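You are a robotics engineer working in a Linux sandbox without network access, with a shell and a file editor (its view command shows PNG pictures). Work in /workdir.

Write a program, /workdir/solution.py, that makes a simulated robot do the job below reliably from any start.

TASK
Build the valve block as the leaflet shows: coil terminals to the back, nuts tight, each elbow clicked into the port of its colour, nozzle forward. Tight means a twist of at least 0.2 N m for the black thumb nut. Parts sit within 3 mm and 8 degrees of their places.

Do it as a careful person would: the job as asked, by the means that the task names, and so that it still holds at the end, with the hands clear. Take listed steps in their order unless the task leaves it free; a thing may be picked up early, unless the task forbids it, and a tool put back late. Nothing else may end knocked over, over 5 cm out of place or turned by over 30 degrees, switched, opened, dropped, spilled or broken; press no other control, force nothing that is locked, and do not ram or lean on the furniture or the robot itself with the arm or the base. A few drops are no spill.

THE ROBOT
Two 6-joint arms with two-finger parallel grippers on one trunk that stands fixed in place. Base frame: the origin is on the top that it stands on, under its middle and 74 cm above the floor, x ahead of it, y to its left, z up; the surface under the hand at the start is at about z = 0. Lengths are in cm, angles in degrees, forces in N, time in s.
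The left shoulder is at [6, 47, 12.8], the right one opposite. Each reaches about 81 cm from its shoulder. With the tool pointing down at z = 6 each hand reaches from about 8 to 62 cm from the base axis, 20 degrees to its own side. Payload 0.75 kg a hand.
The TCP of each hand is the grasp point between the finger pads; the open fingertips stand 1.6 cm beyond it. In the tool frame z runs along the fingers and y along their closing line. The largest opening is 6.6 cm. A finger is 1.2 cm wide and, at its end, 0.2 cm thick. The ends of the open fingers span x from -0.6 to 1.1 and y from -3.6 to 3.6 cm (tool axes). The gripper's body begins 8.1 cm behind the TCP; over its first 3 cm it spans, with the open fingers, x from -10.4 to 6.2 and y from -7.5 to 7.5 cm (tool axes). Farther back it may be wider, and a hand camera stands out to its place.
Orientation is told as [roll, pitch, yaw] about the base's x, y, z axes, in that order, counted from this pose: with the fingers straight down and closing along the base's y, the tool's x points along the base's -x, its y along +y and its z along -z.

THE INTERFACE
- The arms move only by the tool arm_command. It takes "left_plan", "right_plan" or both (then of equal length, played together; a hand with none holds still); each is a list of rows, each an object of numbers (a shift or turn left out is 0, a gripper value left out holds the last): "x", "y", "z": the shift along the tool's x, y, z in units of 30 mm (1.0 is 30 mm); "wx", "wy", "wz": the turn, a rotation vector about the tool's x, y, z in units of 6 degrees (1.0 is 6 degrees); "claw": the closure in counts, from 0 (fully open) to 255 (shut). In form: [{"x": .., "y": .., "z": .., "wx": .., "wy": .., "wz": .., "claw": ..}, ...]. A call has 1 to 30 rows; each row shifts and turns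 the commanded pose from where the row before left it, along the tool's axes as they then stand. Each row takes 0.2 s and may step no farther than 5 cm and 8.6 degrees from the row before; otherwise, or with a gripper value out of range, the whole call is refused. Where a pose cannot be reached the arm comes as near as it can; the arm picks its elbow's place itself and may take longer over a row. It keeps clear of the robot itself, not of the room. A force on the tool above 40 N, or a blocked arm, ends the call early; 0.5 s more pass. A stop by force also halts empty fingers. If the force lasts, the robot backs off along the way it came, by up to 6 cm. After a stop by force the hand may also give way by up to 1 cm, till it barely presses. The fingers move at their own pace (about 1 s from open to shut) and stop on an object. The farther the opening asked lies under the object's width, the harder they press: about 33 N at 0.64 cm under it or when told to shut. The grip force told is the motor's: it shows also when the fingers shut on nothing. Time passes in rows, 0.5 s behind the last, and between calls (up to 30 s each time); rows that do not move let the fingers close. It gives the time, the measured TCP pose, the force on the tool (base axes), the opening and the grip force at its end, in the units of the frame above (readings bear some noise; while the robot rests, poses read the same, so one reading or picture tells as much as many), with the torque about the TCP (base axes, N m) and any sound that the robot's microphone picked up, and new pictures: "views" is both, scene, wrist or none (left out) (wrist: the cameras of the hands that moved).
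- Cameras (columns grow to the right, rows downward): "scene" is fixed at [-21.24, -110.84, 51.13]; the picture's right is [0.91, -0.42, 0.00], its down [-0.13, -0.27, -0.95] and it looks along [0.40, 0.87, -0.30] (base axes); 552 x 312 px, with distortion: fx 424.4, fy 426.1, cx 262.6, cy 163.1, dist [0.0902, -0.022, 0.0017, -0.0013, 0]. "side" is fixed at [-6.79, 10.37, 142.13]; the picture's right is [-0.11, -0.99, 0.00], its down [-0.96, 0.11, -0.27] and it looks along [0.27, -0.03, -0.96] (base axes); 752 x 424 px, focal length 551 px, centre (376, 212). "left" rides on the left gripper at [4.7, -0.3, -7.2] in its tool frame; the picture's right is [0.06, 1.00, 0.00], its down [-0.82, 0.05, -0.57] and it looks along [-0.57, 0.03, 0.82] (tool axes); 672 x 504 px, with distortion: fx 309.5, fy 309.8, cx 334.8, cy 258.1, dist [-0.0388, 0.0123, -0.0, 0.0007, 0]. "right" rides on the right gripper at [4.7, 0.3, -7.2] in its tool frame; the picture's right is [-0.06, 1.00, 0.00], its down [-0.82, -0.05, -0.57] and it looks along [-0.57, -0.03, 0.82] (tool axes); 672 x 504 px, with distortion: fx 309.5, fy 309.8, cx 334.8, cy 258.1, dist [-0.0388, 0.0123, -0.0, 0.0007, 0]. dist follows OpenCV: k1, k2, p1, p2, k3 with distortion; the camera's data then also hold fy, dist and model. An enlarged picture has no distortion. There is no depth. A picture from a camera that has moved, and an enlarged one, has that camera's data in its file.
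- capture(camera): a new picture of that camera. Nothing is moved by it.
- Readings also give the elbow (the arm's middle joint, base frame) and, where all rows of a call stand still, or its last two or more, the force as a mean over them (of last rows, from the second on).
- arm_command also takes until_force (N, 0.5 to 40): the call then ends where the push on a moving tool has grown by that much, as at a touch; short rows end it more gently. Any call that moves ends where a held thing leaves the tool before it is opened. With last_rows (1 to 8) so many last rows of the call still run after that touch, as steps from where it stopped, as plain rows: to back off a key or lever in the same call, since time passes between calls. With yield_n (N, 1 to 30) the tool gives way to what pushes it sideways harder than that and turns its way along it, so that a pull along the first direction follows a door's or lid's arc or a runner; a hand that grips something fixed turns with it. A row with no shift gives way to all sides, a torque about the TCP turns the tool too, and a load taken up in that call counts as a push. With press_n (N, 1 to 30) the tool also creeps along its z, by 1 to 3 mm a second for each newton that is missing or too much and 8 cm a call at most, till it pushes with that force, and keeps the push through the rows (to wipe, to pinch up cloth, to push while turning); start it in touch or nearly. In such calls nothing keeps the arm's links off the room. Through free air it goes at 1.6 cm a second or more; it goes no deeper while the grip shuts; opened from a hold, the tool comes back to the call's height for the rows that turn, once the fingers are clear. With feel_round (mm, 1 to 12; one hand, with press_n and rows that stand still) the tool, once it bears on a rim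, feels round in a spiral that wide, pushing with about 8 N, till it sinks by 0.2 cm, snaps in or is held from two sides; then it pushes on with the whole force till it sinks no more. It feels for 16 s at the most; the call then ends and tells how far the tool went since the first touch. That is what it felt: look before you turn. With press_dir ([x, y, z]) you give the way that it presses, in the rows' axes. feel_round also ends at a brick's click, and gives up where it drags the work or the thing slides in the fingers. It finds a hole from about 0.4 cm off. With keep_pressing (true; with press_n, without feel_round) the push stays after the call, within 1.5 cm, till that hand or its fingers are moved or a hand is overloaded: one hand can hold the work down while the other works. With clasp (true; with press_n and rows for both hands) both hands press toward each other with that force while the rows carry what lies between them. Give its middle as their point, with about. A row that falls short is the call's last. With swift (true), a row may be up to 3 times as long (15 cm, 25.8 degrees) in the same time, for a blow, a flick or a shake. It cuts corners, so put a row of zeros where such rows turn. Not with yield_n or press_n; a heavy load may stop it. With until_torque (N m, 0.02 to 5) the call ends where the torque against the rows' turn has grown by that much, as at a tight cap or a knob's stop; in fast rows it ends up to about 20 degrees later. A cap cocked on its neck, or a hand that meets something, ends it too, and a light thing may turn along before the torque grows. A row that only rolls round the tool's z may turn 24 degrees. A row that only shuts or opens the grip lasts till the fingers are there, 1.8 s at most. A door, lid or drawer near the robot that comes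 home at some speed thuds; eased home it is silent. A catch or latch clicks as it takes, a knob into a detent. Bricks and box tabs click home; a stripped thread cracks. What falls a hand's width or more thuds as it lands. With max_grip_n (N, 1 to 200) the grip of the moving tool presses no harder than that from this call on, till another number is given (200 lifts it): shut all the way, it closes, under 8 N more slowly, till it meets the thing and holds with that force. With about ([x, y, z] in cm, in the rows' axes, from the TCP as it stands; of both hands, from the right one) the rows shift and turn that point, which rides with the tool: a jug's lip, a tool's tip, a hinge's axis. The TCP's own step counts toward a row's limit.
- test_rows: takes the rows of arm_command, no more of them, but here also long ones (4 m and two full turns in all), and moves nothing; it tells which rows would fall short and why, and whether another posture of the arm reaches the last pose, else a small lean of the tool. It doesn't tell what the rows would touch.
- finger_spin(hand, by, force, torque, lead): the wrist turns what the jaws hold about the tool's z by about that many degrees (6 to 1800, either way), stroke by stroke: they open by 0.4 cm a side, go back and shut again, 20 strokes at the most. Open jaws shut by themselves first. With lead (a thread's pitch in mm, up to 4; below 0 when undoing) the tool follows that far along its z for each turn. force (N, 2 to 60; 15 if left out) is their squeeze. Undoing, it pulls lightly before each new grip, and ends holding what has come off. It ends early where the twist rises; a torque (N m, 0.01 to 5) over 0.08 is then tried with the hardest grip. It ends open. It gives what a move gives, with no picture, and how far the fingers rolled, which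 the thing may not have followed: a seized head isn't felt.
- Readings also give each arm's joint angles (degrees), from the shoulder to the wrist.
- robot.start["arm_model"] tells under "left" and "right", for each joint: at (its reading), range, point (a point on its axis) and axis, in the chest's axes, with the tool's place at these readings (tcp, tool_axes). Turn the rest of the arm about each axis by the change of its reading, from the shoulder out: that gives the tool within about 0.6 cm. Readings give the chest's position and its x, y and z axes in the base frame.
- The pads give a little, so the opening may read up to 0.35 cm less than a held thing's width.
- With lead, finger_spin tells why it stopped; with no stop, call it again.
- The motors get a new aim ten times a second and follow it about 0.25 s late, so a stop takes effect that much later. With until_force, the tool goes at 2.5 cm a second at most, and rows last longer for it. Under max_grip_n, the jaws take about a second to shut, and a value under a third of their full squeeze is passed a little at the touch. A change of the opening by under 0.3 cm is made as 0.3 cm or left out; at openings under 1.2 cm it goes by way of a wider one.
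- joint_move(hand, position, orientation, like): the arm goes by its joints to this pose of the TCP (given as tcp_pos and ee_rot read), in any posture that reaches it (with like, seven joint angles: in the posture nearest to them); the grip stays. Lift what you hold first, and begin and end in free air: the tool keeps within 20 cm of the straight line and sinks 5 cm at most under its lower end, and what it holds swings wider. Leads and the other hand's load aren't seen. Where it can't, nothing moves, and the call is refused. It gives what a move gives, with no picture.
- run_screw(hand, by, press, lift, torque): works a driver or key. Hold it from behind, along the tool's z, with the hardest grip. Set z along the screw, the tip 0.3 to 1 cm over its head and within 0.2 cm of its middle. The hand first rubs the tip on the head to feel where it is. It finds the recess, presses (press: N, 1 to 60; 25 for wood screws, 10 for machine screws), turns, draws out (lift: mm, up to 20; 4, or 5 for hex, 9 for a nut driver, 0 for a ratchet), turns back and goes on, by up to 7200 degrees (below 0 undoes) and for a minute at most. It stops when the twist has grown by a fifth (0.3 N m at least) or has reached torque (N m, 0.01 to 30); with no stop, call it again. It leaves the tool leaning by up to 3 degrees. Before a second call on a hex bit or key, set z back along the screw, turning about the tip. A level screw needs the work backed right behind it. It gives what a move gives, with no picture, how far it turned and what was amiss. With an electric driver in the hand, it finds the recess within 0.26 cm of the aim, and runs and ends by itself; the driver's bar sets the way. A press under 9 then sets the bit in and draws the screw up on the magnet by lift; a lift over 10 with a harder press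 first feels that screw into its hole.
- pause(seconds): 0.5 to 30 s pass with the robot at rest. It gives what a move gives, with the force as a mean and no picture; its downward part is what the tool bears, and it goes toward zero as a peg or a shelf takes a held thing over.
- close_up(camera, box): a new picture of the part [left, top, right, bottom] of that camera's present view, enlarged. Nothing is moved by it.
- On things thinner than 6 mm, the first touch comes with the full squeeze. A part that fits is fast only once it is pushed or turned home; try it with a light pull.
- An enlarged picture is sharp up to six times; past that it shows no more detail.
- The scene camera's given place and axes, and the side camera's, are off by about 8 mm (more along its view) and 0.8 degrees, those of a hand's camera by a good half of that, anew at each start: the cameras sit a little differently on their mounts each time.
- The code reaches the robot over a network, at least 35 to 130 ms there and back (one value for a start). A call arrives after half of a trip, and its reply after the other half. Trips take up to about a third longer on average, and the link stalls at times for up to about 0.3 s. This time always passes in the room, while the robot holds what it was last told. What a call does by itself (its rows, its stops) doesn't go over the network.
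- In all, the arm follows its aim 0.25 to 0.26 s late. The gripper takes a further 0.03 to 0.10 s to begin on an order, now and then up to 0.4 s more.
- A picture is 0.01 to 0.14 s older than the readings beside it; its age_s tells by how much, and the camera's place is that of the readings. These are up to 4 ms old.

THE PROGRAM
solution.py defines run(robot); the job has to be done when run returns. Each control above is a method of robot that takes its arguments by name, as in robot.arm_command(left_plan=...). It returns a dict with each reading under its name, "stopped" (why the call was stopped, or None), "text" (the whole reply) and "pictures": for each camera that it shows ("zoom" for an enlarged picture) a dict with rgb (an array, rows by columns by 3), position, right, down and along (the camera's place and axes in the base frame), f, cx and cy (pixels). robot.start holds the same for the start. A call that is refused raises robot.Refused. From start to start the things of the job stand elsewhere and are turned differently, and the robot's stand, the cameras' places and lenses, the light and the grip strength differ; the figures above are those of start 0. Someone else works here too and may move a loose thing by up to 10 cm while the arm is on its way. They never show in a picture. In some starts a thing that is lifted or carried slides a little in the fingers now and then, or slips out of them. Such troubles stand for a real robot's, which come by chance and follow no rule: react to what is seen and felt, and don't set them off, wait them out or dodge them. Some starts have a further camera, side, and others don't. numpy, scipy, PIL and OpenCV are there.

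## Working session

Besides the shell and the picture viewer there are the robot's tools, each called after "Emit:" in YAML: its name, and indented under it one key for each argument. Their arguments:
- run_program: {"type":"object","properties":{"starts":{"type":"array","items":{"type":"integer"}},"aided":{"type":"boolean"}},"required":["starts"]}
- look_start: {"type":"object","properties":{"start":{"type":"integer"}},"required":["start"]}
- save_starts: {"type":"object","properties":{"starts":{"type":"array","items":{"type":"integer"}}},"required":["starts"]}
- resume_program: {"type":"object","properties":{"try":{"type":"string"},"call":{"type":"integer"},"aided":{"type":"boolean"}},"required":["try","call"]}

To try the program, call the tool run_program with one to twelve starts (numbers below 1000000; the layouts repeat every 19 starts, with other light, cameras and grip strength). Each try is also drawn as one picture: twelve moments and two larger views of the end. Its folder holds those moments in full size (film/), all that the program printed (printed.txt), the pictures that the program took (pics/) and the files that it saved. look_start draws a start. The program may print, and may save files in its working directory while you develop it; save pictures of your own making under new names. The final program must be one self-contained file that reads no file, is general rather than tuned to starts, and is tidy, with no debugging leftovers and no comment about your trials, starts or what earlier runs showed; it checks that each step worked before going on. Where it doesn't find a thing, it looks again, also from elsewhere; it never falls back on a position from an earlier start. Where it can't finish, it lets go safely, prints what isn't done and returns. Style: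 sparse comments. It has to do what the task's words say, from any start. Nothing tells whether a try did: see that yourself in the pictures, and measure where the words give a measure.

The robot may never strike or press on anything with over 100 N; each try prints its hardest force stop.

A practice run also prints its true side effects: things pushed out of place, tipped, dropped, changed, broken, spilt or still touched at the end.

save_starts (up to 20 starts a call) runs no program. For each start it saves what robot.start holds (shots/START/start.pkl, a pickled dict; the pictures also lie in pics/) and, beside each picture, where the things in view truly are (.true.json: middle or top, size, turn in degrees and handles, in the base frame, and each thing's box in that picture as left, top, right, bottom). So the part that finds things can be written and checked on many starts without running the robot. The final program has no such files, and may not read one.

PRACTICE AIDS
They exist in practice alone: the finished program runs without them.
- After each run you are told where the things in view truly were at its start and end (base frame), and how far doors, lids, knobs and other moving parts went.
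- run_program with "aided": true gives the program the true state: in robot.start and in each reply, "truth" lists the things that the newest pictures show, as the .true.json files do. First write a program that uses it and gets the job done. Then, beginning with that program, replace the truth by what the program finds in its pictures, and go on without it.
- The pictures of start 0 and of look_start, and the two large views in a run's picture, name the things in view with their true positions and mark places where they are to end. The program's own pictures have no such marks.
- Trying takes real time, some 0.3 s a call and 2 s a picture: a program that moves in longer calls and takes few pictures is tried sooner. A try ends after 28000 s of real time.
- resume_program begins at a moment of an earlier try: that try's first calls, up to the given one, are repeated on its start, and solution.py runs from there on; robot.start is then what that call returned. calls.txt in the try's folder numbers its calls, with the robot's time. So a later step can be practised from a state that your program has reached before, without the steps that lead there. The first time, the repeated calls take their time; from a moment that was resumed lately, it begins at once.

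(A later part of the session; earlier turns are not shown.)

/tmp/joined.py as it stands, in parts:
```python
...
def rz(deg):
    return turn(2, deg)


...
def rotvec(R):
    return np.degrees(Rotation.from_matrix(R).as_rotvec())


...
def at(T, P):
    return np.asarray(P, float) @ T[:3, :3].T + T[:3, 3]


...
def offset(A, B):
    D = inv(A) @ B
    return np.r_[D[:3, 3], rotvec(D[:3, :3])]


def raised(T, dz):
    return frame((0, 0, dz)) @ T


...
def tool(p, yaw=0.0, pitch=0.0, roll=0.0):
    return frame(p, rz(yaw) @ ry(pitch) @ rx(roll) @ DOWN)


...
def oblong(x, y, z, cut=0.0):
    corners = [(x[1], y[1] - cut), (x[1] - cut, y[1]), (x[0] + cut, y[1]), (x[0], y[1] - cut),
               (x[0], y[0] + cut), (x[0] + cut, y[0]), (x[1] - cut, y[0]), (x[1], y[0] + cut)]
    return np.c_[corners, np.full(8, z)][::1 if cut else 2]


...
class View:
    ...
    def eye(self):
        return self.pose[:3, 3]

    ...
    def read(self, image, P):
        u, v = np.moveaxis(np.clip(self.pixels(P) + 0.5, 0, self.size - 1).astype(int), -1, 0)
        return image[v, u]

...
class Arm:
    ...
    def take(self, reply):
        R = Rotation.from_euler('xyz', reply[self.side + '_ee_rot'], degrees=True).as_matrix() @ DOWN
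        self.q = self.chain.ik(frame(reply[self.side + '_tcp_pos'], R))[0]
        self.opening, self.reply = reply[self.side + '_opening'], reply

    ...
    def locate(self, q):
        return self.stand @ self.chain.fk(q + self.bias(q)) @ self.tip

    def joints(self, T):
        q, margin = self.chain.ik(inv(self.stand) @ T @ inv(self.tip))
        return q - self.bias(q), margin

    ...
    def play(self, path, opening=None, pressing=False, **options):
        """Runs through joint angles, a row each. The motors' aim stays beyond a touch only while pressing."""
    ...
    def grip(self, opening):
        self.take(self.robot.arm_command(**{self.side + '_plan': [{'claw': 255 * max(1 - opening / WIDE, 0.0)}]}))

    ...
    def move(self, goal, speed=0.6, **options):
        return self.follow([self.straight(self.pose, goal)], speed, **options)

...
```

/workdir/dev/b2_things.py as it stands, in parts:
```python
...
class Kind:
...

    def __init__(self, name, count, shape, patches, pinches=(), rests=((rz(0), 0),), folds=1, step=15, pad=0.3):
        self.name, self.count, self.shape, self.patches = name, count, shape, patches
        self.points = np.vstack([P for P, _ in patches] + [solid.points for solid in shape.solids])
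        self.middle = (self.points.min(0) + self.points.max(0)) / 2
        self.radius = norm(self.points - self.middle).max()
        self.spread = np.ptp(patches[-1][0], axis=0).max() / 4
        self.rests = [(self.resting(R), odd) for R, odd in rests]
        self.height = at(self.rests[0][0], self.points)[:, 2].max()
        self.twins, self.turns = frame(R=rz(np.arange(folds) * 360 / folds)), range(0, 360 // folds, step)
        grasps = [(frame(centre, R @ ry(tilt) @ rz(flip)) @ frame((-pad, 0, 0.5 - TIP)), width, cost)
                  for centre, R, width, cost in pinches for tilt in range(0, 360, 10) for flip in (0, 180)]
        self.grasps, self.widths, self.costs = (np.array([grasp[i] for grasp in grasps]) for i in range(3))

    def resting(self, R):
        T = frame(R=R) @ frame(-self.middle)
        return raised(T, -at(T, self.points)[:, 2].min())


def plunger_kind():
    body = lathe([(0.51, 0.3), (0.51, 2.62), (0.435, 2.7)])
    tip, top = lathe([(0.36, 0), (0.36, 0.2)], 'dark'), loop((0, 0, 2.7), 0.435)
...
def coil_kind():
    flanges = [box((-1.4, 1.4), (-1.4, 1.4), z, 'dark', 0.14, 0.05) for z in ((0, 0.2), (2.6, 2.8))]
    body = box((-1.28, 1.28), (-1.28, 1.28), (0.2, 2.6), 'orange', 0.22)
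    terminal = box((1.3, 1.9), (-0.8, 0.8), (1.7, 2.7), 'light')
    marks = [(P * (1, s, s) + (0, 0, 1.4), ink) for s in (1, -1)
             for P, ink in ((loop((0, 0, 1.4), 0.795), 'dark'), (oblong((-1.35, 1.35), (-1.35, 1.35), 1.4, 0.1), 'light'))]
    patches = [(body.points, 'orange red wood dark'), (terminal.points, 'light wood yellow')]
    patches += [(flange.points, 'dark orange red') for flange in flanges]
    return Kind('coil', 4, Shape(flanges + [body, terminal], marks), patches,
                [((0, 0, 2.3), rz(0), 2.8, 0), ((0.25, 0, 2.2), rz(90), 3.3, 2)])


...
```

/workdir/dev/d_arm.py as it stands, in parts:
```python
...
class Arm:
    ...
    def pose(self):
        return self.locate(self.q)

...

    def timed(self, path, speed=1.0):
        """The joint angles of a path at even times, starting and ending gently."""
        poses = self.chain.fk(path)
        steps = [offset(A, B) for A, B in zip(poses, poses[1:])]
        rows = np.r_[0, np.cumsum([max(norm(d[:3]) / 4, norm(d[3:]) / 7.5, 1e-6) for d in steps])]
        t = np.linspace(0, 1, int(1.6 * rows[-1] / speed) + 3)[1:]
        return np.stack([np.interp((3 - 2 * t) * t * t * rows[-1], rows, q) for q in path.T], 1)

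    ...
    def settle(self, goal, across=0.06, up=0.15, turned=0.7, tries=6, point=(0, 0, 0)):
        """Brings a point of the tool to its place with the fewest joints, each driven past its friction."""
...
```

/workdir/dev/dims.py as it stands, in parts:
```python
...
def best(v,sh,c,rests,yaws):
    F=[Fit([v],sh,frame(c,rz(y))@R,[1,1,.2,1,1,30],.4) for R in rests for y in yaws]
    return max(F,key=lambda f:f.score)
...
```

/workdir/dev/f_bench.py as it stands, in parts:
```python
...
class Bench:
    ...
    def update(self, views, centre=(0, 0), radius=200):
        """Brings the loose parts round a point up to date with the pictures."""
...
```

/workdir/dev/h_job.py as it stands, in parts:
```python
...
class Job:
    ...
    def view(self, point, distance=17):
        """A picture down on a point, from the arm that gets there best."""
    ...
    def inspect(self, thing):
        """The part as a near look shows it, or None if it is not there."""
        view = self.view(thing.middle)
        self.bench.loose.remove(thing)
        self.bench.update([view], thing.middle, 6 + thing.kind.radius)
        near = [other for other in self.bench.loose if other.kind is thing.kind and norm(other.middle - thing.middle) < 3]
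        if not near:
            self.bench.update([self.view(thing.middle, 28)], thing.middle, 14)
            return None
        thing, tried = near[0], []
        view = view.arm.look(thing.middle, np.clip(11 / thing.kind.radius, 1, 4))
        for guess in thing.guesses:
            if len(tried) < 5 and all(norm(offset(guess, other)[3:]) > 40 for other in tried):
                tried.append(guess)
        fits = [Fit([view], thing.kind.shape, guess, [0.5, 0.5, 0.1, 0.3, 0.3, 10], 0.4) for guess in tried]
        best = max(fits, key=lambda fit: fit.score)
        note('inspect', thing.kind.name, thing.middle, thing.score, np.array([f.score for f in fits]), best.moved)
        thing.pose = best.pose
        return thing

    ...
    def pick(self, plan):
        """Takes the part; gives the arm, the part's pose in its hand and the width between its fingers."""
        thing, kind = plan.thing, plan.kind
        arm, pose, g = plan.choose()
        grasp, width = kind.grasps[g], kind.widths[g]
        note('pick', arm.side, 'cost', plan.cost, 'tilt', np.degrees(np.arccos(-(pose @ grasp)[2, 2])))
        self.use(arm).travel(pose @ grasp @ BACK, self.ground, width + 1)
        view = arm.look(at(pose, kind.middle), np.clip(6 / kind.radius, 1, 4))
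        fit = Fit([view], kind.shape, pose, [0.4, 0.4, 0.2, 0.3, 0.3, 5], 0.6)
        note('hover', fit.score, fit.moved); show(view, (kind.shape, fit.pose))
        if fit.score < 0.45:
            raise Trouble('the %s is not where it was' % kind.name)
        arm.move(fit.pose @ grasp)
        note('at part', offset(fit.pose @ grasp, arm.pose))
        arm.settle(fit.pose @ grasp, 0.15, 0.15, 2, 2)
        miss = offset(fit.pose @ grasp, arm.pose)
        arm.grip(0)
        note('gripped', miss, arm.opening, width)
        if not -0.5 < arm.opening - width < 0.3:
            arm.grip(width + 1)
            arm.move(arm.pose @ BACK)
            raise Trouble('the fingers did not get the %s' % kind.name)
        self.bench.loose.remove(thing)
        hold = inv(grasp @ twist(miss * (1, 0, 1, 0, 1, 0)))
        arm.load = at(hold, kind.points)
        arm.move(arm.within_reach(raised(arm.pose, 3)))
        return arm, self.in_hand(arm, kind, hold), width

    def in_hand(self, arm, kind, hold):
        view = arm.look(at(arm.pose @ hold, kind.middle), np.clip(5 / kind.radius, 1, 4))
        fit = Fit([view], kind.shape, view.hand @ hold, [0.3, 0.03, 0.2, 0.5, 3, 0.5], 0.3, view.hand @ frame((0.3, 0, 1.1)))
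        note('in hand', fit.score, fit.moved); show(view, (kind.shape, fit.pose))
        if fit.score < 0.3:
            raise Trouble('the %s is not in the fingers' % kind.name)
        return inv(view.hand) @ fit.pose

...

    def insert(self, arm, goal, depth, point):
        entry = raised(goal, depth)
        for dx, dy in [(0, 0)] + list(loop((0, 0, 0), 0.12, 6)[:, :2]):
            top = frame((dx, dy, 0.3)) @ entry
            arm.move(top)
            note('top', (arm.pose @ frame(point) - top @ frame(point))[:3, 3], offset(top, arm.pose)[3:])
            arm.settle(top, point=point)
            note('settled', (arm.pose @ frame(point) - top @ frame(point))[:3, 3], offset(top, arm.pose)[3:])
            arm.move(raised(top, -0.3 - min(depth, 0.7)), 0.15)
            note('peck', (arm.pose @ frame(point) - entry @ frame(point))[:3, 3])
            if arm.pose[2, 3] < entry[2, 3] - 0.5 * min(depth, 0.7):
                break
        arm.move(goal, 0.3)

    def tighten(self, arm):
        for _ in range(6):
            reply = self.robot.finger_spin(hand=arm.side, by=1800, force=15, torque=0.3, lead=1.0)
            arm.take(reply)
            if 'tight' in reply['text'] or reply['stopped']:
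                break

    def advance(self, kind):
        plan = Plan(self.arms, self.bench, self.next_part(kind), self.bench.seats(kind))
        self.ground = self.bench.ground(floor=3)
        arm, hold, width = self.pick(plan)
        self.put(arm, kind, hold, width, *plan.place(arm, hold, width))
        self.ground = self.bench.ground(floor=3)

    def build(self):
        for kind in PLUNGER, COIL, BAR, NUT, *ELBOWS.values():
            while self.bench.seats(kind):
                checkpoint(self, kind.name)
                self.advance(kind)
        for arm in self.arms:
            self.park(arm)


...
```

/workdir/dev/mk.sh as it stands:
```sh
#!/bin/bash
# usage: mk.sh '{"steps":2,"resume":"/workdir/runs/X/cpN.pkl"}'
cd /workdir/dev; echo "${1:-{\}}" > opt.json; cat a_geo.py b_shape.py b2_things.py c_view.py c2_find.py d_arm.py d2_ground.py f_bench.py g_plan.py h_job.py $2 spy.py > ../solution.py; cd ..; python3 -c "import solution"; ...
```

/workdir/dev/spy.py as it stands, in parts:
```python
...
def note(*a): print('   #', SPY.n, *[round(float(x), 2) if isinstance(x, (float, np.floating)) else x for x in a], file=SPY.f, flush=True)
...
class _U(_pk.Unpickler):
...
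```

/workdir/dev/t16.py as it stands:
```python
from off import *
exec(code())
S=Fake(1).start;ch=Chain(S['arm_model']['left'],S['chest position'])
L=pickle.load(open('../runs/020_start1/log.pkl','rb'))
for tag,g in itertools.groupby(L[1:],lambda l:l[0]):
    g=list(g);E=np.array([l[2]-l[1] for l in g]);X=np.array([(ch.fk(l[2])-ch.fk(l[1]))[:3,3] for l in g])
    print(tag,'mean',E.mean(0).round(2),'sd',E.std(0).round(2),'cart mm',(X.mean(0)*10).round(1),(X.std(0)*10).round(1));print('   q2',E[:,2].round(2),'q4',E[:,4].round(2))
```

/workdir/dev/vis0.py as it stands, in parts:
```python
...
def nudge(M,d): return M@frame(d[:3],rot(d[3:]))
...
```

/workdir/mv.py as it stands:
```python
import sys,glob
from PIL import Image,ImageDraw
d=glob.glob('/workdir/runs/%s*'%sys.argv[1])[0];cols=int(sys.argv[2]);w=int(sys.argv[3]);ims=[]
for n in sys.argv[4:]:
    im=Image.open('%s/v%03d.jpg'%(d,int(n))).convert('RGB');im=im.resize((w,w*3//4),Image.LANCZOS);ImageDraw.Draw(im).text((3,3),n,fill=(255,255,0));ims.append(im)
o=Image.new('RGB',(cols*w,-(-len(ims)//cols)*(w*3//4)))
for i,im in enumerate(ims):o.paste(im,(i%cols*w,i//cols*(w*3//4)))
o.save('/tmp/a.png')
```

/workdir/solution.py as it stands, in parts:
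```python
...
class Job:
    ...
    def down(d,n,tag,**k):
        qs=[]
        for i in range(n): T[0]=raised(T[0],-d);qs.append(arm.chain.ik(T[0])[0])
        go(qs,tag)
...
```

```bash
cd /workdir/dev; cat >> t16.py <<'E'
print()
for l in L[1:14]+L[-14:]: print(np.array(l[3])[[0,1,3,4,5,6]],(l[2]-np.array(l[3])[[0,1,3,4,5,6]]).round(2),(np.array(l[3])[[0,1,3,4,5,6]]-l[1]).round(2),l[4])
E
python3 t16.py | tail -27; grep -m3 -A0 "20 " ../runs/020_start1/spy.txt | cut -c1-200
```

```text
[64.8 39.  51.3 -8.4 85.1 48.3] [-129.59    0.02    0.05   16.79   -0.06  -96.66] [129.28   0.49  -0.7  -16.66   0.02  96.6 ] [0.7, -1.4, 1.6]
[64.8 39.1 51.3 -8.4 85.1 48.3] [-129.6    -0.09    0.11   16.79   -0.1   -96.68] [129.28   0.59  -0.7  -16.66   0.02  96.6 ] [-0.1, -1.5, 1.1]
[64.8 39.1 51.3 -8.4 85.1 48.3] [-129.6    -0.12    0.18   16.79   -0.14  -96.68] [129.28   0.59  -0.7  -16.66   0.02  96.6 ] [0.5, -0.9, 0.9]
[64.8 39.1 51.3 -8.4 85.1 48.3] [-129.62   -0.14    0.24   16.8    -0.18  -96.71] [129.28   0.59  -0.7  -16.66   0.02  96.6 ] [0.1, -2.0, 1.4]
[64.8 39.1 51.3 -8.4 85.1 48.3] [-129.64   -0.07    0.13   16.86   -0.06  -96.73] [129.28   0.59  -0.7  -16.66   0.02  96.6 ] [1.1, -1.8, 1.0]
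[64.8 39.1 51.3 -8.4 85.1 48.3] [-129.62   -0.03    0.08   16.78   -0.01  -96.6 ] [129.28   0.59  -0.7  -16.66   0.03  96.6 ] [0.1, -0.8, 0.3]
[64.8 39.1 51.4 -8.4 85.1 48.3] [-129.63   -0.07    0.07   16.78   -0.06  -96.61] [129.28   0.59  -0.6  -16.66   0.03  96.6 ] [0.9, -1.0, 0.5]
[64.8 39.1 51.4 -8.4 85.1 48.3] [-129.64   -0.08    0.13   16.78   -0.1   -96.63] [129.28   0.59  -0.6  -16.66   0.03  96.6 ] [0.9, 0.0, 0.5]
[64.8 39.1 51.4 -8.4 85.1 48.3] [-129.65   -0.09    0.17   16.78   -0.13  -96.64] [129.28   0.59  -0.6  -16.66   0.03  96.6 ] [0.9, -1.0, 0.9]
[64.8 39.1 51.4 -8.4 85.1 48.3] [-129.65   -0.09    0.21   16.78   -0.17  -96.65] [129.28   0.59  -0.6  -16.66   0.03  96.6 ] [0.0, -0.9, 1.0]
[64.8 39.1 51.4 -8.4 85.1 48.3] [-129.66   -0.1     0.25   16.78   -0.19  -96.66] [129.28   0.59  -0.61 -16.66   0.03  96.6 ] [-0.6, -0.7, 0.3]
[64.8 39.1 51.4 -8.4 85.1 48.3] [-129.65   -0.13    0.31   16.78   -0.23  -96.66] [129.28   0.59  -0.61 -16.66   0.04  96.6 ] [0.4, -1.1, 0.4]
[64.8 39.1 51.4 -8.4 85.1 48.3] [-129.68   -0.03    0.14   16.85   -0.08  -96.69] [129.28   0.59  -0.62 -16.66   0.04  96.6 ] [1.1, 0.0, 0.2]
[64.9 39.3 53.1 -8.4 83.2 48.3] [-129.85    0.01   -0.02   16.78    0.08  -96.61] [129.38   0.7   -0.87 -16.69   0.16  96.89] [1.3, -3.4, 0.5]
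[64.9 39.3 53.2 -8.4 83.2 48.3] [-129.85    0.01   -0.05   16.78    0.01  -96.62] [129.38   0.69  -0.94 -16.69   0.34  96.92] [1.7, -2.4, 1.8]
[64.9 39.3 53.5 -8.4 82.9 48.3] [-129.85   -0.06    0.05   16.79   -0.03  -96.67] [129.38   0.68  -0.81 -16.69   0.22  96.95] [1.6, -3.5, 2.4]
[64.9 39.3 53.7 -8.4 82.8 48.3] [-129.88   -0.08    0.11   16.85   -0.09  -96.64] [129.38   0.66  -0.77 -16.7    0.3   96.97] [0.1, 0.1, -0.1]
[64.9 39.3 53.7 -8.4 82.6 48.3] [-129.86   -0.08    0.16   16.79   -0.17  -96.62] [129.38   0.64  -1.04 -16.7    0.38  97.01] [0.6, -1.9, 1.1]
[64.9 39.3 54.2 -8.4 82.2 48.3] [-129.86   -0.09    0.15   16.79   -0.1   -96.69] [129.38   0.61  -0.79 -16.71   0.26  97.05] [1.7, -3.3, 1.3]
[64.9 39.3 54.2 -8.4 82.  48.3] [-129.87   -0.04    0.14   16.8    -0.07  -96.71] [129.38   0.58  -1.05 -16.71   0.34  97.1 ] [0.9, -2.6, 1.9]
[64.9 39.3 54.4 -8.4 81.8 48.3] [-129.87   -0.13    0.28   16.82   -0.26  -96.76] [129.38   0.55  -1.1  -16.72   0.42  97.14] [0.7, -2.5, 1.9]
[64.9 39.3 54.7 -8.4 81.4 48.3] [-129.84   -0.02    0.11   16.81   -0.11  -96.66] [129.38   0.52  -1.05 -16.73   0.3   97.18] [0.3, -2.1, 0.8]
[64.9 39.4 55.1 -8.4 81.1 48.3] [-129.84   -0.13    0.13   16.81   -0.08  -96.71] [129.38   0.58  -0.89 -16.73   0.28  97.22] [1.1, -2.7, 1.3]
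[64.9 39.4 55.1 -8.4 81.1 48.3] [-129.83   -0.11    0.15   16.81   -0.13  -96.71] [129.38   0.55  -1.13 -16.74   0.55  97.26] [-0.7, 2.3, 0.4]
[64.9 39.4 55.1 -8.4 80.9 48.4] [-129.81   -0.05    0.12   16.82   -0.1   -96.8 ] [129.38   0.51  -1.37 -16.75   0.62  97.4 ] [-0.3, 0.3, 1.2]
[64.9 39.4 55.4 -8.4 80.6 48.4] [-129.82   -0.04    0.18   16.84   -0.15  -96.97] [129.38   0.47  -1.31 -16.75   0.6   97.44] [-0.7, 0.5, 1.6]
[64.9 39.6 55.4 -8.4 80.3 48.4] [-129.8    -0.06    0.22   16.85   -0.23  -96.89] [129.38   0.62  -1.54 -16.76   0.57  97.48] [-0.9, 0.4, 1.1]
20 215.3 go arm_command {'left_plan': 1} [32.02, -1.62, 12.28] [2.4, -9.1, -17.1] [0.2, -0.6, 1.1] 0.87 left joints allow a turn about the tool's z of: [220.0, -120.0]
```

```bash
cd /workdir; python3 - <<'E'
import pickle,numpy as np
np.set_printoptions(precision=1,suppress=True,linewidth=200)
L=pickle.load(open('runs/019_start1/log.pkl','rb'));c=L[34][1]
J=np.array([np.array(l[3])[[0,1,3,4,5,6]]*[-1,1,1,-1,1,-1] for l in L]);C=np.array([l[1] for l in L]);Q=np.array([l[2] for l in L])
print('cmd',(C-c)[:32,0].round(2).tolist())
for j in range(6): print(j,(J-c)[:32,j].round(1).tolist())
print((Q-J).std(0).round(2).tolist())
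for k in (36,52,68):
    print(L[k][0])
    for j in range(6):
        s=np.sign((C-c)[k-1:k+15:2,j]);e=(J-c)[k:k+16:2,j];print('  ',j,e[s>0].round(1),e[s<0].round(1))
E
```

```text
cmd [0.15, 0.3, 0.45, 0.6, 0.75, 0.9, 1.05, 1.2, 1.05, 0.9, 0.75, 0.6, 0.45, 0.3, 0.15, 0.0, -0.15, -0.3, -0.45, -0.6, -0.75, -0.9, -1.05, -1.2, -1.05, -0.9, -0.75, -0.6, -0.45, -0.3, -0.15, 0.0]
0 [-0.3, -0.3, -0.3, -0.3, -0.1, 0.1, 0.3, 0.5, 0.5, 0.5, 0.5, 0.5, 0.3, 0.1, 0.1, -0.1, -0.3, -0.4, -0.4, -0.7, -0.9, -1.1, -1.2, -1.4, -1.4, -1.4, -1.4, -1.4, -1.2, -1.1, -0.9, -0.7]
1 [0.9, 1.0, 1.1, 1.5, 1.5, 1.6, 1.7, 1.9, 2.0, 2.0, 2.0, 2.0, 2.0, 2.0, 2.0, 1.9, 1.9, 1.9, 1.7, 1.7, 1.4, 1.3, 1.2, 1.0, 0.9, 0.9, 0.9, 0.9, 0.9, 0.9, 0.9, 0.9]
2 [-0.4, -0.5, -0.5, -0.5, -0.4, -0.4, 0.0, 0.0, 0.0, 0.0, -0.1, -0.2, -0.7, -0.8, -0.8, -0.7, -0.7, -0.9, -0.9, -1.7, -1.6, -1.6, -1.6, -1.6, -1.6, -1.7, -1.6, -1.2, -1.2, -1.2, -0.6, -0.6]
3 [0.2, 0.2, 0.5, 0.5, 0.8, 0.8, 0.9, 0.9, 1.0, 0.8, 0.8, 0.5, 0.5, 0.3, 0.2, -0.0, -0.0, -0.4, -0.6, -0.6, -0.7, -0.7, -0.8, -1.2, -1.0, -1.0, -0.8, -0.8, -0.7, -0.4, -0.4, -0.0]
4 [0.5, 0.7, 0.7, 1.1, 1.0, 1.2, 1.2, 1.5, 1.6, 1.6, 1.5, 1.2, 0.8, 1.1, 0.5, 0.0, 0.0, 0.1, -0.3, 0.4, -0.4, -0.3, -0.7, -0.9, -0.8, -0.6, 0.0, -0.7, -0.5, 0.2, -0.4, 0.1]
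5 [0.2, 0.2, 0.2, 0.3, 0.5, 0.7, 0.9, 1.1, 1.2, 1.1, 1.1, 1.1, 0.9, 0.8, 0.7, 0.5, 0.3, 0.2, 0.1, -0.0, -0.3, -0.6, -0.7, -0.9, -0.9, -0.9, -0.9, -0.9, -0.6, -0.5, -0.3, -0.1]
[0.03, 0.05, 0.09, 0.04, 0.07, 0.05]
back
   0 [-0.3 -0.3 -0.4 -0.3] [-0.5 -0.5 -0.5 -0.5]
   1 [2.1 2.1 2.1 2.1] [0.7 0.9 0.8 0.8]
   2 [-0.7 -1.1 -1.2] [-0.5 -1.3 -0.8 -1.1 -1.2]
   3 [0.1 0.3 0.3 0.2 0.1] [-0.1 -0.  -0.2]
   4 [0.3 0.7 0.4 0.2 0.3] [ 0.6 -0.1  0.2]
   5 [0.6 0.8 0.7 0.6 0.8] [-0.2 -0.  -0.1]
slow
   0 [-0.1 -0.1 -0.1 -0.1 -0.2] [-0.7 -0.8 -0.6]
   1 [2.2 2.1 2.1 2.1 2.1 2. ] [0.8 0.7]
   2 [-0.6 -0.8 -0.6 -0.5 -0.6 -0.3] [-1.2 -0.7]
   3 [ 0.1  0.1  0.4 -0. ] [-0.  -0.   0.1 -0.3]
   4 [0.3 0.5 0.2 0.5] [0.4 0.  0.3 0.3]
   5 [0.6 0.4 0.7 0.8] [ 0.1 -0.  -0.1 -0.2]
ring
   0 [-0.3 -0.3 -0.4 -0.4 -0.3 -0.2] [-0.4 -0.3]
   1 [1.1 1.4] [1.3 1.  1.3 1.  1.  1.2]
   2 [ 0.  -0.4 -0.3 -0.2 -0.3 -0.3  0.2] [-0.4]
   3 [-0.  -0.  -0.1 -0.2] [-0.2 -0.1  0.1 -0.3]
   4 [ 0.   0.1  0.2  0.3 -0.1] [-0.1 -0.1  0.2]
   5 [0.3 0.3 0.4] [0.2 0.5 0.4 0.2 0.3]
```

```bash
cd /workdir/dev; cat > x1.py <<'E'

def creep(self, goal, point, heights, n, gain=1., sl=1.):
    out=[]
    def error(T):
        return np.r_[at(goal, point)[:2] - at(T, point)[:2], rotvec(goal[:3, :3] @ T[:3, :3].T)[2]]
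    for h in heights:
        now=error(self.pose)
        d = self.joints(raised(self.pose, min(at(goal,point)[2]+h-at(self.pose,point)[2],-.02)))[0]-self.q
        J = np.array([now - error(T) for T in self.locate(self.q + 0.01 * np.eye(6)[3:])]).T / 0.01
        d[3:] += np.linalg.solve(J, now*gain); d[0]=0
        lag=self.lag.copy()
        turning=(np.sign(d)*lag<.5*self.SLACK*sl)&(np.abs(d)>.03);turning[:3]=False
        lag[turning]=(np.sign(d)*self.SLACK*sl)[turning]
        self.play(self.q+lag+np.linspace(0,1,n+1)[1:,None]*d,pressing=True)
        out.append(np.r_[error(self.pose),at(self.pose,point)[2]-at(goal,point)[2]-h])
    self.lag=np.clip(self.lag,-self.SLACK,self.SLACK)
    return out
def run(robot):
    import pickle
    job=_U(open('/workdir/runs/017_start1/cp100.pkl','rb')).load();arm=job.arms[0];arm.take(robot.start)
    arm.move(raised(arm.pose,5));log=[];rng=np.random.default_rng(0)
    for c in ([22,-5,9],[22,12,9]):
      for mode in ((2,1,1),(5,1,1),(5,.7,.5)):
        for i in range(5):
            T=tool(c+rng.normal(size=3)*[1,1,.1],rng.uniform(-40,0));arm.move(raised(T,5),1);arm.move(raised(T,1.5))
            log.append((c,mode,creep(arm,T,np.array([0,0,3.]),[.9,.55,.3,.1,-.1],*mode)))
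            pickle.dump(log,open('log.pkl','wb'))
E
./mk.sh '{}' x1.py
```

```text
(no output)
```

Emit:
resume_program:
  try: "017_start1"
  call: 113

```text
start 1: the program ran to its end; ended at 503 s after 211 calls; force stops 0; side effects: vb plunger0 is still touched; picture: runs/021_start1/film.png
truly, at the start (base frame, cm): valve plunger middle [26.5, 33.8, 1.4], turned -108.0 degrees; valve coil middle [25.3, 18.4, 1.4], turned -55.0 degrees; valve plunger middle [30.5, 39.3, 1.4], turned 126.0 degrees; valve coil middle [31.3, 15.9, 1.4], turned -78.0 degrees; valve plunger middle [15.7, 8.2, 1.4], turned 39.0 degrees; valve coil middle [23.6, 27.7, 1.4], turned 110.0 degrees; valve plunger middle [21.3, 22.9, 1.4], turned 137.0 degrees; valve coil middle [12.1, 33.2, 1.4], turned 133.0 degrees; clamp bar middle [21.4, -1.9, 0.5], turned -97.0 degrees; red hose elbow middle [50.0, -24.5, 0.8], turned -163.0 degrees; yellow hose elbow middle [28.2, -18.5, 0.8], turned 64.0 degrees; green hose elbow middle [29.3, -39.4, 0.8], turned 141.0 degrees; blue hose elbow middle [46.0, -31.2, 0.8], turned 111.0 degrees; black thumb nut middle [31.2, -26.2, 0.8], turned -132.0 degrees; black thumb nut middle [23.0, -22.1, 0.8], turned -179.0 degrees; air manifold middle [31.4, 0.0, 4.6], turned -90.0 degrees
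truly, at the end (base frame, cm): valve plunger middle [22.7, 13.0, 7.0], turned -102.0 degrees; valve coil middle [25.3, 18.4, 1.4], turned -55.0 degrees; valve plunger middle [30.5, 39.3, 1.4], turned 126.0 degrees; valve coil middle [31.3, 15.9, 1.4], turned -78.0 degrees; valve plunger middle [31.9, 6.0, 4.4], turned 80.0 degrees; valve coil middle [23.6, 27.7, 1.4], turned 110.0 degrees; valve plunger middle [32.0, 2.0, 4.4], turned 121.0 degrees; valve coil middle [12.1, 33.2, 1.4], turned 133.0 degrees; clamp bar middle [21.4, -1.9, 0.5], turned -97.0 degrees; red hose elbow middle [50.0, -24.5, 0.8], turned -163.0 degrees; yellow hose elbow middle [28.2, -18.5, 0.8], turned 64.0 degrees; green hose elbow middle [29.3, -39.4, 0.8], turned 141.0 degrees; blue hose elbow middle [46.0, -31.2, 0.8], turned 111.0 degrees; black thumb nut middle [31.2, -26.2, 0.8], turned -132.0 degrees; black thumb nut middle [23.0, -22.1, 0.8], turned -179.0 degrees; air manifold middle [31.4, 0.0, 4.6], turned -90.0 degrees
```

```bash
cd /workdir; cat > dev/t17.py <<'E'
import pickle,numpy as np,itertools,sys,glob
np.set_printoptions(precision=2,suppress=True,linewidth=200)
L=pickle.load(open(glob.glob('/workdir/runs/%s*'%sys.argv[1])[0]+'/log.pkl','rb'))
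for k,g in itertools.groupby(L,lambda l:l[:2]):
    E=np.array([l[2] for l in g]);print(k,'lat mm',np.sqrt((E[...,:2]**2).sum(2).mean(0))*10,'yaw',np.sqrt((E[...,2]**2).mean(0)),'z mm',np.sqrt((E[...,3]**2).mean(0))*10)
E
python3 dev/t17.py 021
```

```text
([22, -5, 9], (2, 1, 1)) lat mm [1.59 2.16 0.93 2.02 1.69] yaw [0.14 0.21 0.2  0.14 0.2 ] z mm [2.78 2.47 2.15 1.28 1.27]
([22, -5, 9], (5, 1, 1)) lat mm [1.42 1.77 1.02 1.84 1.  ] yaw [0.28 0.24 0.08 0.09 0.22] z mm [1.52 1.55 1.04 0.63 0.92]
([22, -5, 9], (5, 0.7, 0.5)) lat mm [1.23 1.   1.32 0.67 1.15] yaw [0.22 0.2  0.13 0.14 0.12] z mm [1.62 1.13 1.98 1.06 1.01]
([22, 12, 9], (2, 1, 1)) lat mm [1.31 0.91 1.01 1.29 0.65] yaw [0.09 0.23 0.19 0.22 0.24] z mm [0.46 0.7  0.34 0.73 0.79]
([22, 12, 9], (5, 1, 1)) lat mm [0.91 1.09 0.84 1.42 0.65] yaw [0.21 0.17 0.05 0.17 0.25] z mm [0.36 0.18 0.44 0.26 0.54]
([22, 12, 9], (5, 0.7, 0.5)) lat mm [1.07 1.27 0.89 0.78 0.87] yaw [0.25 0.25 0.15 0.11 0.07] z mm [0.3  0.59 0.43 0.26 0.87]
```

```bash
cd /workdir/dev; python3 - <<'E'
s=open('h_job.py').read()
a=s.index('    def insert(');b=s.index('    def tighten')
s=s[:a]+'''    def insert(self, arm, goal, depth, point):
        entry = raised(goal, depth)
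        top = raised(entry, 0.35)
        arm.move(top, 0.3)
        arm.settle(top, 0.12, 0.2, 1, 3, point)
        note('settled', at(arm.pose, point) - at(top, point), offset(top, arm.pose)[3:])
        arm.press(8, feel_round=3)
        note('felt', at(arm.pose, point) - at(goal, point), offset(top, arm.pose)[3:])

'''+s[b:]
s=s.replace('''        best = max(fits, key=lambda fit: fit.score)
''','''        best = max(fits, key=lambda fit: fit.score + thing.kind.whiteness(view, fit.pose))
''').replace("np.array([f.score for f in fits]), best.moved)","np.array([f.score for f in fits]), np.array([thing.kind.whiteness(view, f.pose) for f in fits]), best.moved)")
open('h_job.py','w').write(s)
s=open('b2_things.py').read()
s=s.replace("folds=1, step=15, pad=0.3):","folds=1, step=15, pad=0.3, white=None):").replace("self.name, self.count, self.shape, self.patches = name, count, shape, patches","self.name, self.count, self.shape, self.patches, self.white = name, count, shape, patches, white")
s=s.replace('''        return raised(T, -at(T, self.points)[:, 2].min())
''','''        return raised(T, -at(T, self.points)[:, 2].min())

    def whiteness(self, view, pose):
        return 0 if self.white is None else view.read(view.rgb, at(pose, self.white)).min(1).mean() / 255
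''').replace("((0.25, 0, 2.2), rz(90), 3.3, 2)])","((0.25, 0, 2.2), rz(90), 3.3, 2)],\n                white=oblong((1.55, 1.75), (-0.5, 0.5), 2.7, 0.05))")
open('b2_things.py','w').write(s)
s=open('d_arm.py').read()
s=s.replace('''    def timed(''','''    def press(self, force, **options):
        """Pushes straight down."""
        options.update({self.side + '_plan': [{}]}, press_n=force, press_dir=(-self.pose[2, :3]).tolist())
        self.take(self.robot.arm_command(**options))
        self.lag = np.zeros(6)

    def timed(''')
open('d_arm.py','w').write(s)
E
./mk.sh '{"steps":5,"resume":"/workdir/runs/017_start1/cp157.pkl"}'
```

```text
(no output)
```

Emit:
resume_program:
  try: "017_start1"
  call: 157

```text
start 1: the program crashed; ended at 312 s after 28 calls; force stops 0; side effects: none; picture: runs/022_start1/film.png
truly, at the start (base frame, cm): valve plunger middle [26.5, 33.8, 1.4], turned -108.0 degrees; valve coil middle [25.3, 18.4, 1.4], turned -55.0 degrees; valve plunger middle [30.5, 39.3, 1.4], turned 126.0 degrees; valve coil middle [31.3, 15.9, 1.4], turned -78.0 degrees; valve plunger middle [15.7, 8.2, 1.4], turned 39.0 degrees; valve coil middle [23.6, 27.7, 1.4], turned 110.0 degrees; valve plunger middle [21.3, 22.9, 1.4], turned 137.0 degrees; valve coil middle [12.1, 33.2, 1.4], turned 133.0 degrees; clamp bar middle [21.4, -1.9, 0.5], turned -97.0 degrees; red hose elbow middle [50.0, -24.5, 0.8], turned -163.0 degrees; yellow hose elbow middle [28.2, -18.5, 0.8], turned 64.0 degrees; green hose elbow middle [29.3, -39.4, 0.8], turned 141.0 degrees; blue hose elbow middle [46.0, -31.2, 0.8], turned 111.0 degrees; black thumb nut middle [31.2, -26.2, 0.8], turned -132.0 degrees; black thumb nut middle [23.0, -22.1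, 0.8], turned -179.0 degrees; air manifold middle [31.4, 0.0, 4.6], turned -90.0 degrees
truly, at the end (base frame, cm): valve plunger middle [31.9, -2.0, 4.4], turned -105.0 degrees; valve coil middle [25.3, 18.4, 1.4], turned -55.0 degrees; valve plunger middle [32.0, -6.0, 4.4], turned 101.0 degrees; valve coil middle [31.3, 15.9, 1.4], turned -78.0 degrees; valve coil middle [23.6, 27.7, 1.4], turned 110.0 degrees; valve coil middle [36.9, 6.0, 1.4], turned 178.0 degrees; clamp bar middle [21.4, -1.9, 0.5], turned -97.0 degrees; red hose elbow middle [50.0, -24.5, 0.8], turned -163.0 degrees; yellow hose elbow middle [28.2, -18.5, 0.8], turned 64.0 degrees; green hose elbow middle [29.3, -39.4, 0.8], turned 141.0 degrees; blue hose elbow middle [46.0, -31.2, 0.8], turned 111.0 degrees; black thumb nut middle [31.2, -26.2, 0.8], turned -132.0 degrees; black thumb nut middle [23.0, -22.1, 0.8], turned -179.0 degrees; air manifold middle [31.4, 0.0, 4.6], turned -90.0 degrees; leaflet middle [48.7, 6.9, 13.3], turned -94.0 degrees; hex bolt middle [51.5, -51.7, 0.9], turned -89.0 degrees
Traceback (most recent call last):
  File "solution.py", line 1349, in run
    try: _run(Spy(robot))
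         ~~~~^^^^^^^^^^^^
  File "solution.py", line 1292, in run
    job.build()
    ~~~~~~~~~^^
  File "solution.py", line 1282, in build
    self.advance(kind)
    ~~~~~~~~~~~~^^^^^^
  File "solution.py", line 1274, in advance
    arm, hold, width = self.pick(plan)
                       ~~~~~~~~~^^^^^^
  File "solution.py", line 1198, in pick
    raise Trouble('the %s is not where it was' % kind.name)
<run_path>.Trouble: the coil is not where it was
```

```bash
cd /workdir; cat > lg.sh <<'E'
#!/bin/bash
# lg.sh run [pattern]
grep -E "${2:-#|press|finger_spin|click|stop}" /workdir/runs/$1*/spy.txt | sed -E "s/(left|right) joints allow a turn about the tool's z of: \[[^]]*\]//; s/arm_command //; s/advance>//; s/  +/ /g; s/'press_dir': \[[^]]*\],? ?//" | cut -c1-${3:-330}
E
chmod +x lg.sh; ./lg.sh 022
```

```text
 # 157 === checkpoint coil
 # 160 inspect coil [12.17 33.12 1.4 ] 0.76 [0.74 0.66 0.69 0.76 0.17] [0.82 0.26 0.24 0.13 0.55] [ 0.04 0.01 0.06 -0.11 -0.01 -1.93]
 # 160 pick left cost 4.57 tilt 0.11
 # 162 hover 0.76 [-0.04 0.04 -0. 0.07 0.05 0.11]
 # 163 at part [ 0.35 -0.29 0.1 0. -0.32 0.12]
 # 166 gripped [ 0.02 0.02 0.06 -0.04 -0.23 0.02] 3.22 3.3
 # 168 in hand 0.64 [ 0.09 0.01 0.25 -0.3 -1.43 0.21]
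 # 171 in hand 0.62 [-0.01 -0. -0. 0.23 -0.03 0.06]
 # 172 target 0.87 139 [ 0.01 0.01 -0.02 0.09 0.23 -0.21]
 # 176 settled [ 0.02 -0.02 0.03] [-0.61 0.37 0.09]
177 300.4 put>insert>press {'feel_round': 3, 'left_plan': 1, 'press_n': 8, } [32.76, 6.4, 9.34] [1.3, 1.5, 88.0] [-5.3, 7.3, 10.8] 3.22 | the left tool went since the first touch: [0.1, -0.04, -0.05]
 # 177 felt [ 0.33 -0.44 2.31] [-0.04 1.66 0.61]
 # 177 release [ 0.38 -0.33 -2.29 -0.04 1.66 0.61]
 # 180 left 0.24 [-0.05 -0. -0.62 -1.26 -1.37 0.08]
 # 180 === checkpoint coil
 # 183 inspect coil [31.46 15.89 1.4 ] 0.74 [0.8 0.76 0.75 0.76 0.06] [0.79 0.24 0.25 0.19 0.57] [-0.08 0.02 -0.01 0.22 0.15 -2.73]
 # 183 pick left cost 3.81 tilt 9.91
 # 185 hover 0.42 [ 0. -0.02 -0. -0.01 -0.62 0.08]
```

```bash
cd /workdir; python3 mv.py 022 3 440 162 168 172 180 185; sed -n '/^17[3-8] /p' runs/022_start1/spy.txt | cut -c1-190 | sed 's/advance>put>insert>//; s/arm_command//'
```

```text
173 279.8 move>follow>play  {'left_plan': 4} [32.49, 6.97, 9.21] [1.4, -0.3, 88.8] [2.3, -4.6, -0.1] 3.22 left joints allow a turn about the tool's z of: [320.0
174 280.8 settle>play  {'left_plan': 2} [32.36, 7.03, 9.36] [2.0, -0.5, 88.5] [-1.8, 2.7, -1.3] 3.22 left joints allow a turn about the tool's z of: [320.0, -30
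175 281.7 settle>play  {'left_plan': 2} [32.43, 6.89, 9.6] [2.0, -0.2, 88.5] [-2.2, 3.3, -2.8] 3.22 left joints allow a turn about the tool's z of: [320.0, -30.
176 282.7 settle>play  {'left_plan': 2} [32.48, 6.74, 9.73] [1.9, 0.2, 88.5] [-2.8, 4.0, -0.9] 3.22 left joints allow a turn about the tool's z of: [320.0, -30.
177 300.4 press  {'feel_round': 3, 'left_plan': 1, 'press_n': 8, 'press_dir': [-0.02612208064393563, -0.013424197632623832, 0.9995686208663976]} [32.76, 6.4, 9.
178 302.6 advance>put>grip  {'left_plan': 1} [32.78, 6.39, 9.33] [1.2, 1.5, 88.0] [1.1, -0.8, 0.0] 3.72 left joints allow a turn about the tool's z of: [320.0, -30.0]
```

View /tmp/a.png

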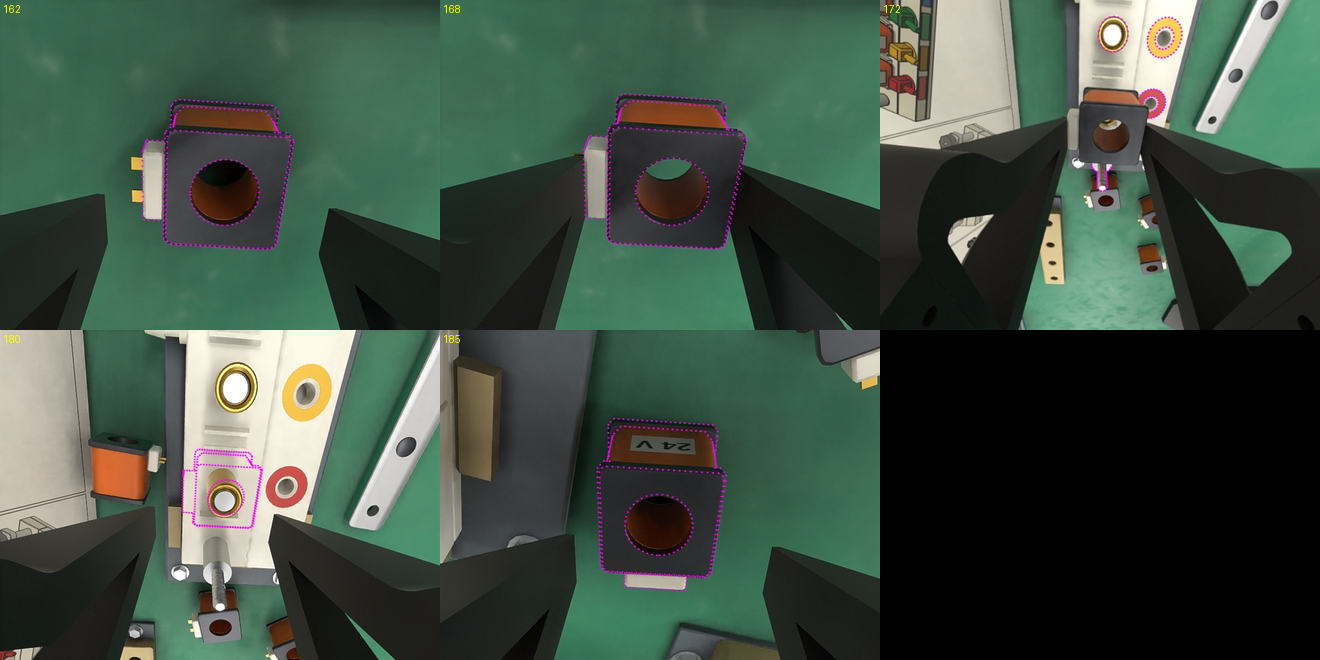

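```bash
cd /workdir/dev; python3 - <<'E'
s=open('d_arm.py').read()
s=s.replace('''    def timed(''','''    def nudge(self, goal, point, down, gain=1.0):
        """Lowers the aim, and steers a point of the tool over its place with the wrist, which has the least friction."""
        def error(T):
            return np.r_[(at(goal, point) - at(T, point))[:2], rotvec(goal[:3, :3] @ T[:3, :3].T)[2]]

        now = error(self.pose)
        d = self.joints(raised(self.pose, -down))[0] - self.q
        J = np.array([now - error(T) for T in self.locate(self.q + 0.01 * np.eye(6)[3:])]).T / 0.01
        d[3:] += np.linalg.solve(J.T @ J + 0.003 * np.eye(3), J.T @ now * gain)
        if abs(d[5]) > 0.05 and np.sign(d[5]) * self.lag[5] < 0.2:
            self.lag[5] += 0.3 * np.sign(d[5])
        self.play(self.q + self.lag + np.linspace(0, 1, 4)[1:, None] * d, pressing=True)

    def timed(''')
open('d_arm.py','w').write(s)
s=open('h_job.py').read()
s=s.replace("fit.score < 0.45","fit.score < 0.3")
open('h_job.py','w').write(s)
E
cat > x2.py <<'E'

def insert(self, arm, goal, depth, point):
    entry = raised(goal, depth)
    err=lambda: (at(arm.pose, point) - at(entry, point))*10
    for mode in (.5,.9,'feel'):
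      for k in range(6):
        arm.move(raised(entry,2)); arm.move(raised(entry,.7),.3)
        arm.nudge(entry,point,err()[2]/10-.3,.7);o=[err()]
        if mode=='feel':
            arm.nudge(entry,point,err()[2]/10+.2,.7);o.append(err())
            if err()[2]>-3: arm.press(5,feel_round=8);o.append(err())
        else:
          for i in range(10):
            arm.nudge(entry,point,err()[2]/10+mode if i==0 else 0,.7 if i==0 else 1.);o.append(err())
            if err()[2]<-3: break
        note('TRY',mode,*[' '.join('%.1f'%v for v in e)+';' for e in o],arm.reply[arm.side+'_force'])
    raise SystemError
Job.insert=insert
E
./mk.sh '{"steps":5,"resume":"/workdir/runs/017_start1/cp157.pkl"}' x2.py
```

```text
(no output)
```

Emit:
resume_program:
  try: "017_start1"
  call: 157

```text
start 1: the program crashed; ended at 272 s after 12 calls; force stops 0; side effects: none; picture: runs/023_start1/film.png
truly, at the start (base frame, cm): valve plunger middle [26.5, 33.8, 1.4], turned -108.0 degrees; valve coil middle [25.3, 18.4, 1.4], turned -55.0 degrees; valve plunger middle [30.5, 39.3, 1.4], turned 126.0 degrees; valve coil middle [31.3, 15.9, 1.4], turned -78.0 degrees; valve plunger middle [15.7, 8.2, 1.4], turned 39.0 degrees; valve coil middle [23.6, 27.7, 1.4], turned 110.0 degrees; valve plunger middle [21.3, 22.9, 1.4], turned 137.0 degrees; valve coil middle [12.1, 33.2, 1.4], turned 133.0 degrees; clamp bar middle [21.4, -1.9, 0.5], turned -97.0 degrees; red hose elbow middle [50.0, -24.5, 0.8], turned -163.0 degrees; yellow hose elbow middle [28.2, -18.5, 0.8], turned 64.0 degrees; green hose elbow middle [29.3, -39.4, 0.8], turned 141.0 degrees; blue hose elbow middle [46.0, -31.2, 0.8], turned 111.0 degrees; black thumb nut middle [31.2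, -26.2, 0.8], turned -132.0 degrees; black thumb nut middle [23.0, -22.1, 0.8], turned -179.0 degrees; air manifold middle [31.4, 0.0, 4.6], turned -90.0 degrees
truly, at the end (base frame, cm): valve plunger middle [31.9, -2.0, 4.4], turned -105.0 degrees; valve coil middle [25.3, 18.4, 1.4], turned -55.0 degrees; valve plunger middle [32.0, -6.0, 4.4], turned 101.0 degrees; valve coil middle [31.3, 15.9, 1.4], turned -78.0 degrees; valve coil middle [23.6, 27.7, 1.4], turned 110.0 degrees; valve coil middle [19.6, 30.1, 1.4], turned 27.0 degrees; clamp bar middle [21.4, -1.9, 0.5], turned -97.0 degrees; red hose elbow middle [50.0, -24.5, 0.8], turned -163.0 degrees; yellow hose elbow middle [28.2, -18.5, 0.8], turned 64.0 degrees; green hose elbow middle [29.3, -39.4, 0.8], turned 141.0 degrees; blue hose elbow middle [46.0, -31.2, 0.8], turned 111.0 degrees; black thumb nut middle [31.2, -26.2, 0.8], turned -132.0 degrees; black thumb nut middle [23.0, -22.1, 0.8], turned -179.0 degrees; air manifold middle [31.4, 0.0, 4.6], turned -90.0 degrees; hex bolt middle [51.5, -51.7, 0.9], turned -89.0 degrees; leaflet middle [48.7, 6.9, 13.3], turned -94.0 degrees
Traceback (most recent call last):
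  File "solution.py", line 1380, in run
    try: _run(Spy(robot))
         ~~~~^^^^^^^^^^^^
  File "solution.py", line 1305, in run
    job.build()
    ~~~~~~~~~^^
  File "solution.py", line 1295, in build
    self.advance(kind)
    ~~~~~~~~~~~~^^^^^^
  File "solution.py", line 1288, in advance
    self.put(arm, kind, hold, width, *plan.place(arm, hold, width))
    ~~~~~~~~^^^^^^^^^^^^^^^^^^^^^^^^^^^^^^^^^^^^^^^^^^^^^^^^^^^^^^^
  File "solution.py", line 1237, in put
    arm.travel(raised(pose, place.depth + 1.5) @ inv(hold), self.ground)
    ~~~~~~~~~~^^^^^^^^^^^^^^^^^^^^^^^^^^^^^^^^^^^^^^^^^^^^^^^^^^^^^^^^^^
  File "solution.py", line 778, in travel
    raise Trouble('the %s arm did not get to its pose: %s' % (self.side, self.reply['stopped']))
<run_path>.Trouble: the left arm did not get to its pose: stopped in row 10 (left hand): the held thing left the tool; the commanded pose is now the measured one
```

```bash
cd /workdir; ./lg.sh 023 'TRY|feel_round|in hand'
```

```text
 # 168 in hand 0.62 [ 0.08 0. 0.01 0.17 0.12 -0.05]
```

```bash
cd /workdir/dev; sed -i 's/rz(90), 3.3, 2)\]/rz(90), 3.3, 4)]/' b2_things.py; python3 - <<'E'
s=open('h_job.py').read()
s=s.replace('''                self.advance(kind)
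''','''                try:
                    self.advance(kind)
                except Trouble as trouble:
                    note('TROUBLE', trouble)
                    self.recover()
''').replace('''    def build(self):''','''    def recover(self):
        for arm in self.arms:
            if arm.load is not None:
                arm.load, spot = None, arm.pose[:3, 3] * (1, 1, 0)
                arm.grip(3)
                self.bench.update([self.view(spot, 28)], spot, 14)

    def build(self):''')
open('h_job.py','w').write(s)
E
./mk.sh '{"steps":5,"resume":"/workdir/runs/017_start1/cp157.pkl"}' x2.py; ../lg.sh 023 '^1[67][0-9] ' 200 | tail -4
```

```text
166 267.6 pick>grip {'left_plan': 1} [12.72, 33.63, 3.38] [0.1, 1.5, -48.2] [0.5, 2.0, -0.7] 3.22 
167 269.1 pick>move>follow>play {'left_plan': 5} [12.73, 33.84, 6.31] [0.3, 1.3, -48.1] [-0.3, -0.5, -4.1] 3.22 
168 None pick>in_hand>look>look close_up {'camera': 'left'} 
169 272.4 put>travel>follow>play {'left_plan': 30} [14.14, 31.37, 13.86] [0.7, 1.7, -35.8] [-0.3, -0.9, -0.2] 0.0 | stopped in row 10 (left hand): the held thing left the tool; the commanded pose is n
```

Emit:
resume_program:
  try: "017_start1"
  call: 157

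```text
start 1: the program ran to its end; ended at 470 s after 127 calls; force stops 0; side effects: vb coil1 is still touched; picture: runs/024_start1/film.png
truly, at the start (base frame, cm): valve plunger middle [26.5, 33.8, 1.4], turned -108.0 degrees; valve coil middle [25.3, 18.4, 1.4], turned -55.0 degrees; valve plunger middle [30.5, 39.3, 1.4], turned 126.0 degrees; valve coil middle [31.3, 15.9, 1.4], turned -78.0 degrees; valve plunger middle [15.7, 8.2, 1.4], turned 39.0 degrees; valve coil middle [23.6, 27.7, 1.4], turned 110.0 degrees; valve plunger middle [21.3, 22.9, 1.4], turned 137.0 degrees; valve coil middle [12.1, 33.2, 1.4], turned 133.0 degrees; clamp bar middle [21.4, -1.9, 0.5], turned -97.0 degrees; red hose elbow middle [50.0, -24.5, 0.8], turned -163.0 degrees; yellow hose elbow middle [28.2, -18.5, 0.8], turned 64.0 degrees; green hose elbow middle [29.3, -39.4, 0.8], turned 141.0 degrees; blue hose elbow middle [46.0, -31.2, 0.8], turned 111.0 degrees; black thumb nut middle [31.2, -26.2, 0.8], turned -132.0 degrees; black thumb nut middle [23.0, -22.1, 0.8], turned -179.0 degrees; air manifold middle [31.4, 0.0, 4.6], turned -90.0 degrees
truly, at the end (base frame, cm): valve plunger middle [31.8, -2.0, 4.5], turned -107.0 degrees; valve coil middle [25.3, 18.4, 1.4], turned -55.0 degrees; valve plunger middle [31.7, -6.0, 4.5], turned 100.0 degrees; valve coil middle [32.1, -2.0, 6.2], turned -90.0 degrees; valve plunger middle [32.0, 5.9, 4.5], turned 77.0 degrees; valve coil middle [23.6, 27.7, 1.4], turned 110.0 degrees; valve plunger middle [31.9, 1.9, 4.5], turned 120.0 degrees; valve coil middle [12.1, 33.2, 1.4], turned 133.0 degrees; clamp bar middle [21.4, -1.9, 0.5], turned -97.0 degrees; red hose elbow middle [50.0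, -24.5, 0.8], turned -163.0 degrees; yellow hose elbow middle [28.2, -18.5, 0.8], turned 64.0 degrees; green hose elbow middle [29.3, -39.4, 0.8], turned 141.0 degrees; blue hose elbow middle [46.0, -31.2, 0.8], turned 111.0 degrees; black thumb nut middle [31.2, -26.2, 0.8], turned -132.0 degrees; black thumb nut middle [23.0, -22.1, 0.8], turned -179.0 degrees; air manifold middle [31.3, 0.0, 4.9], turned -91.0 degrees
```

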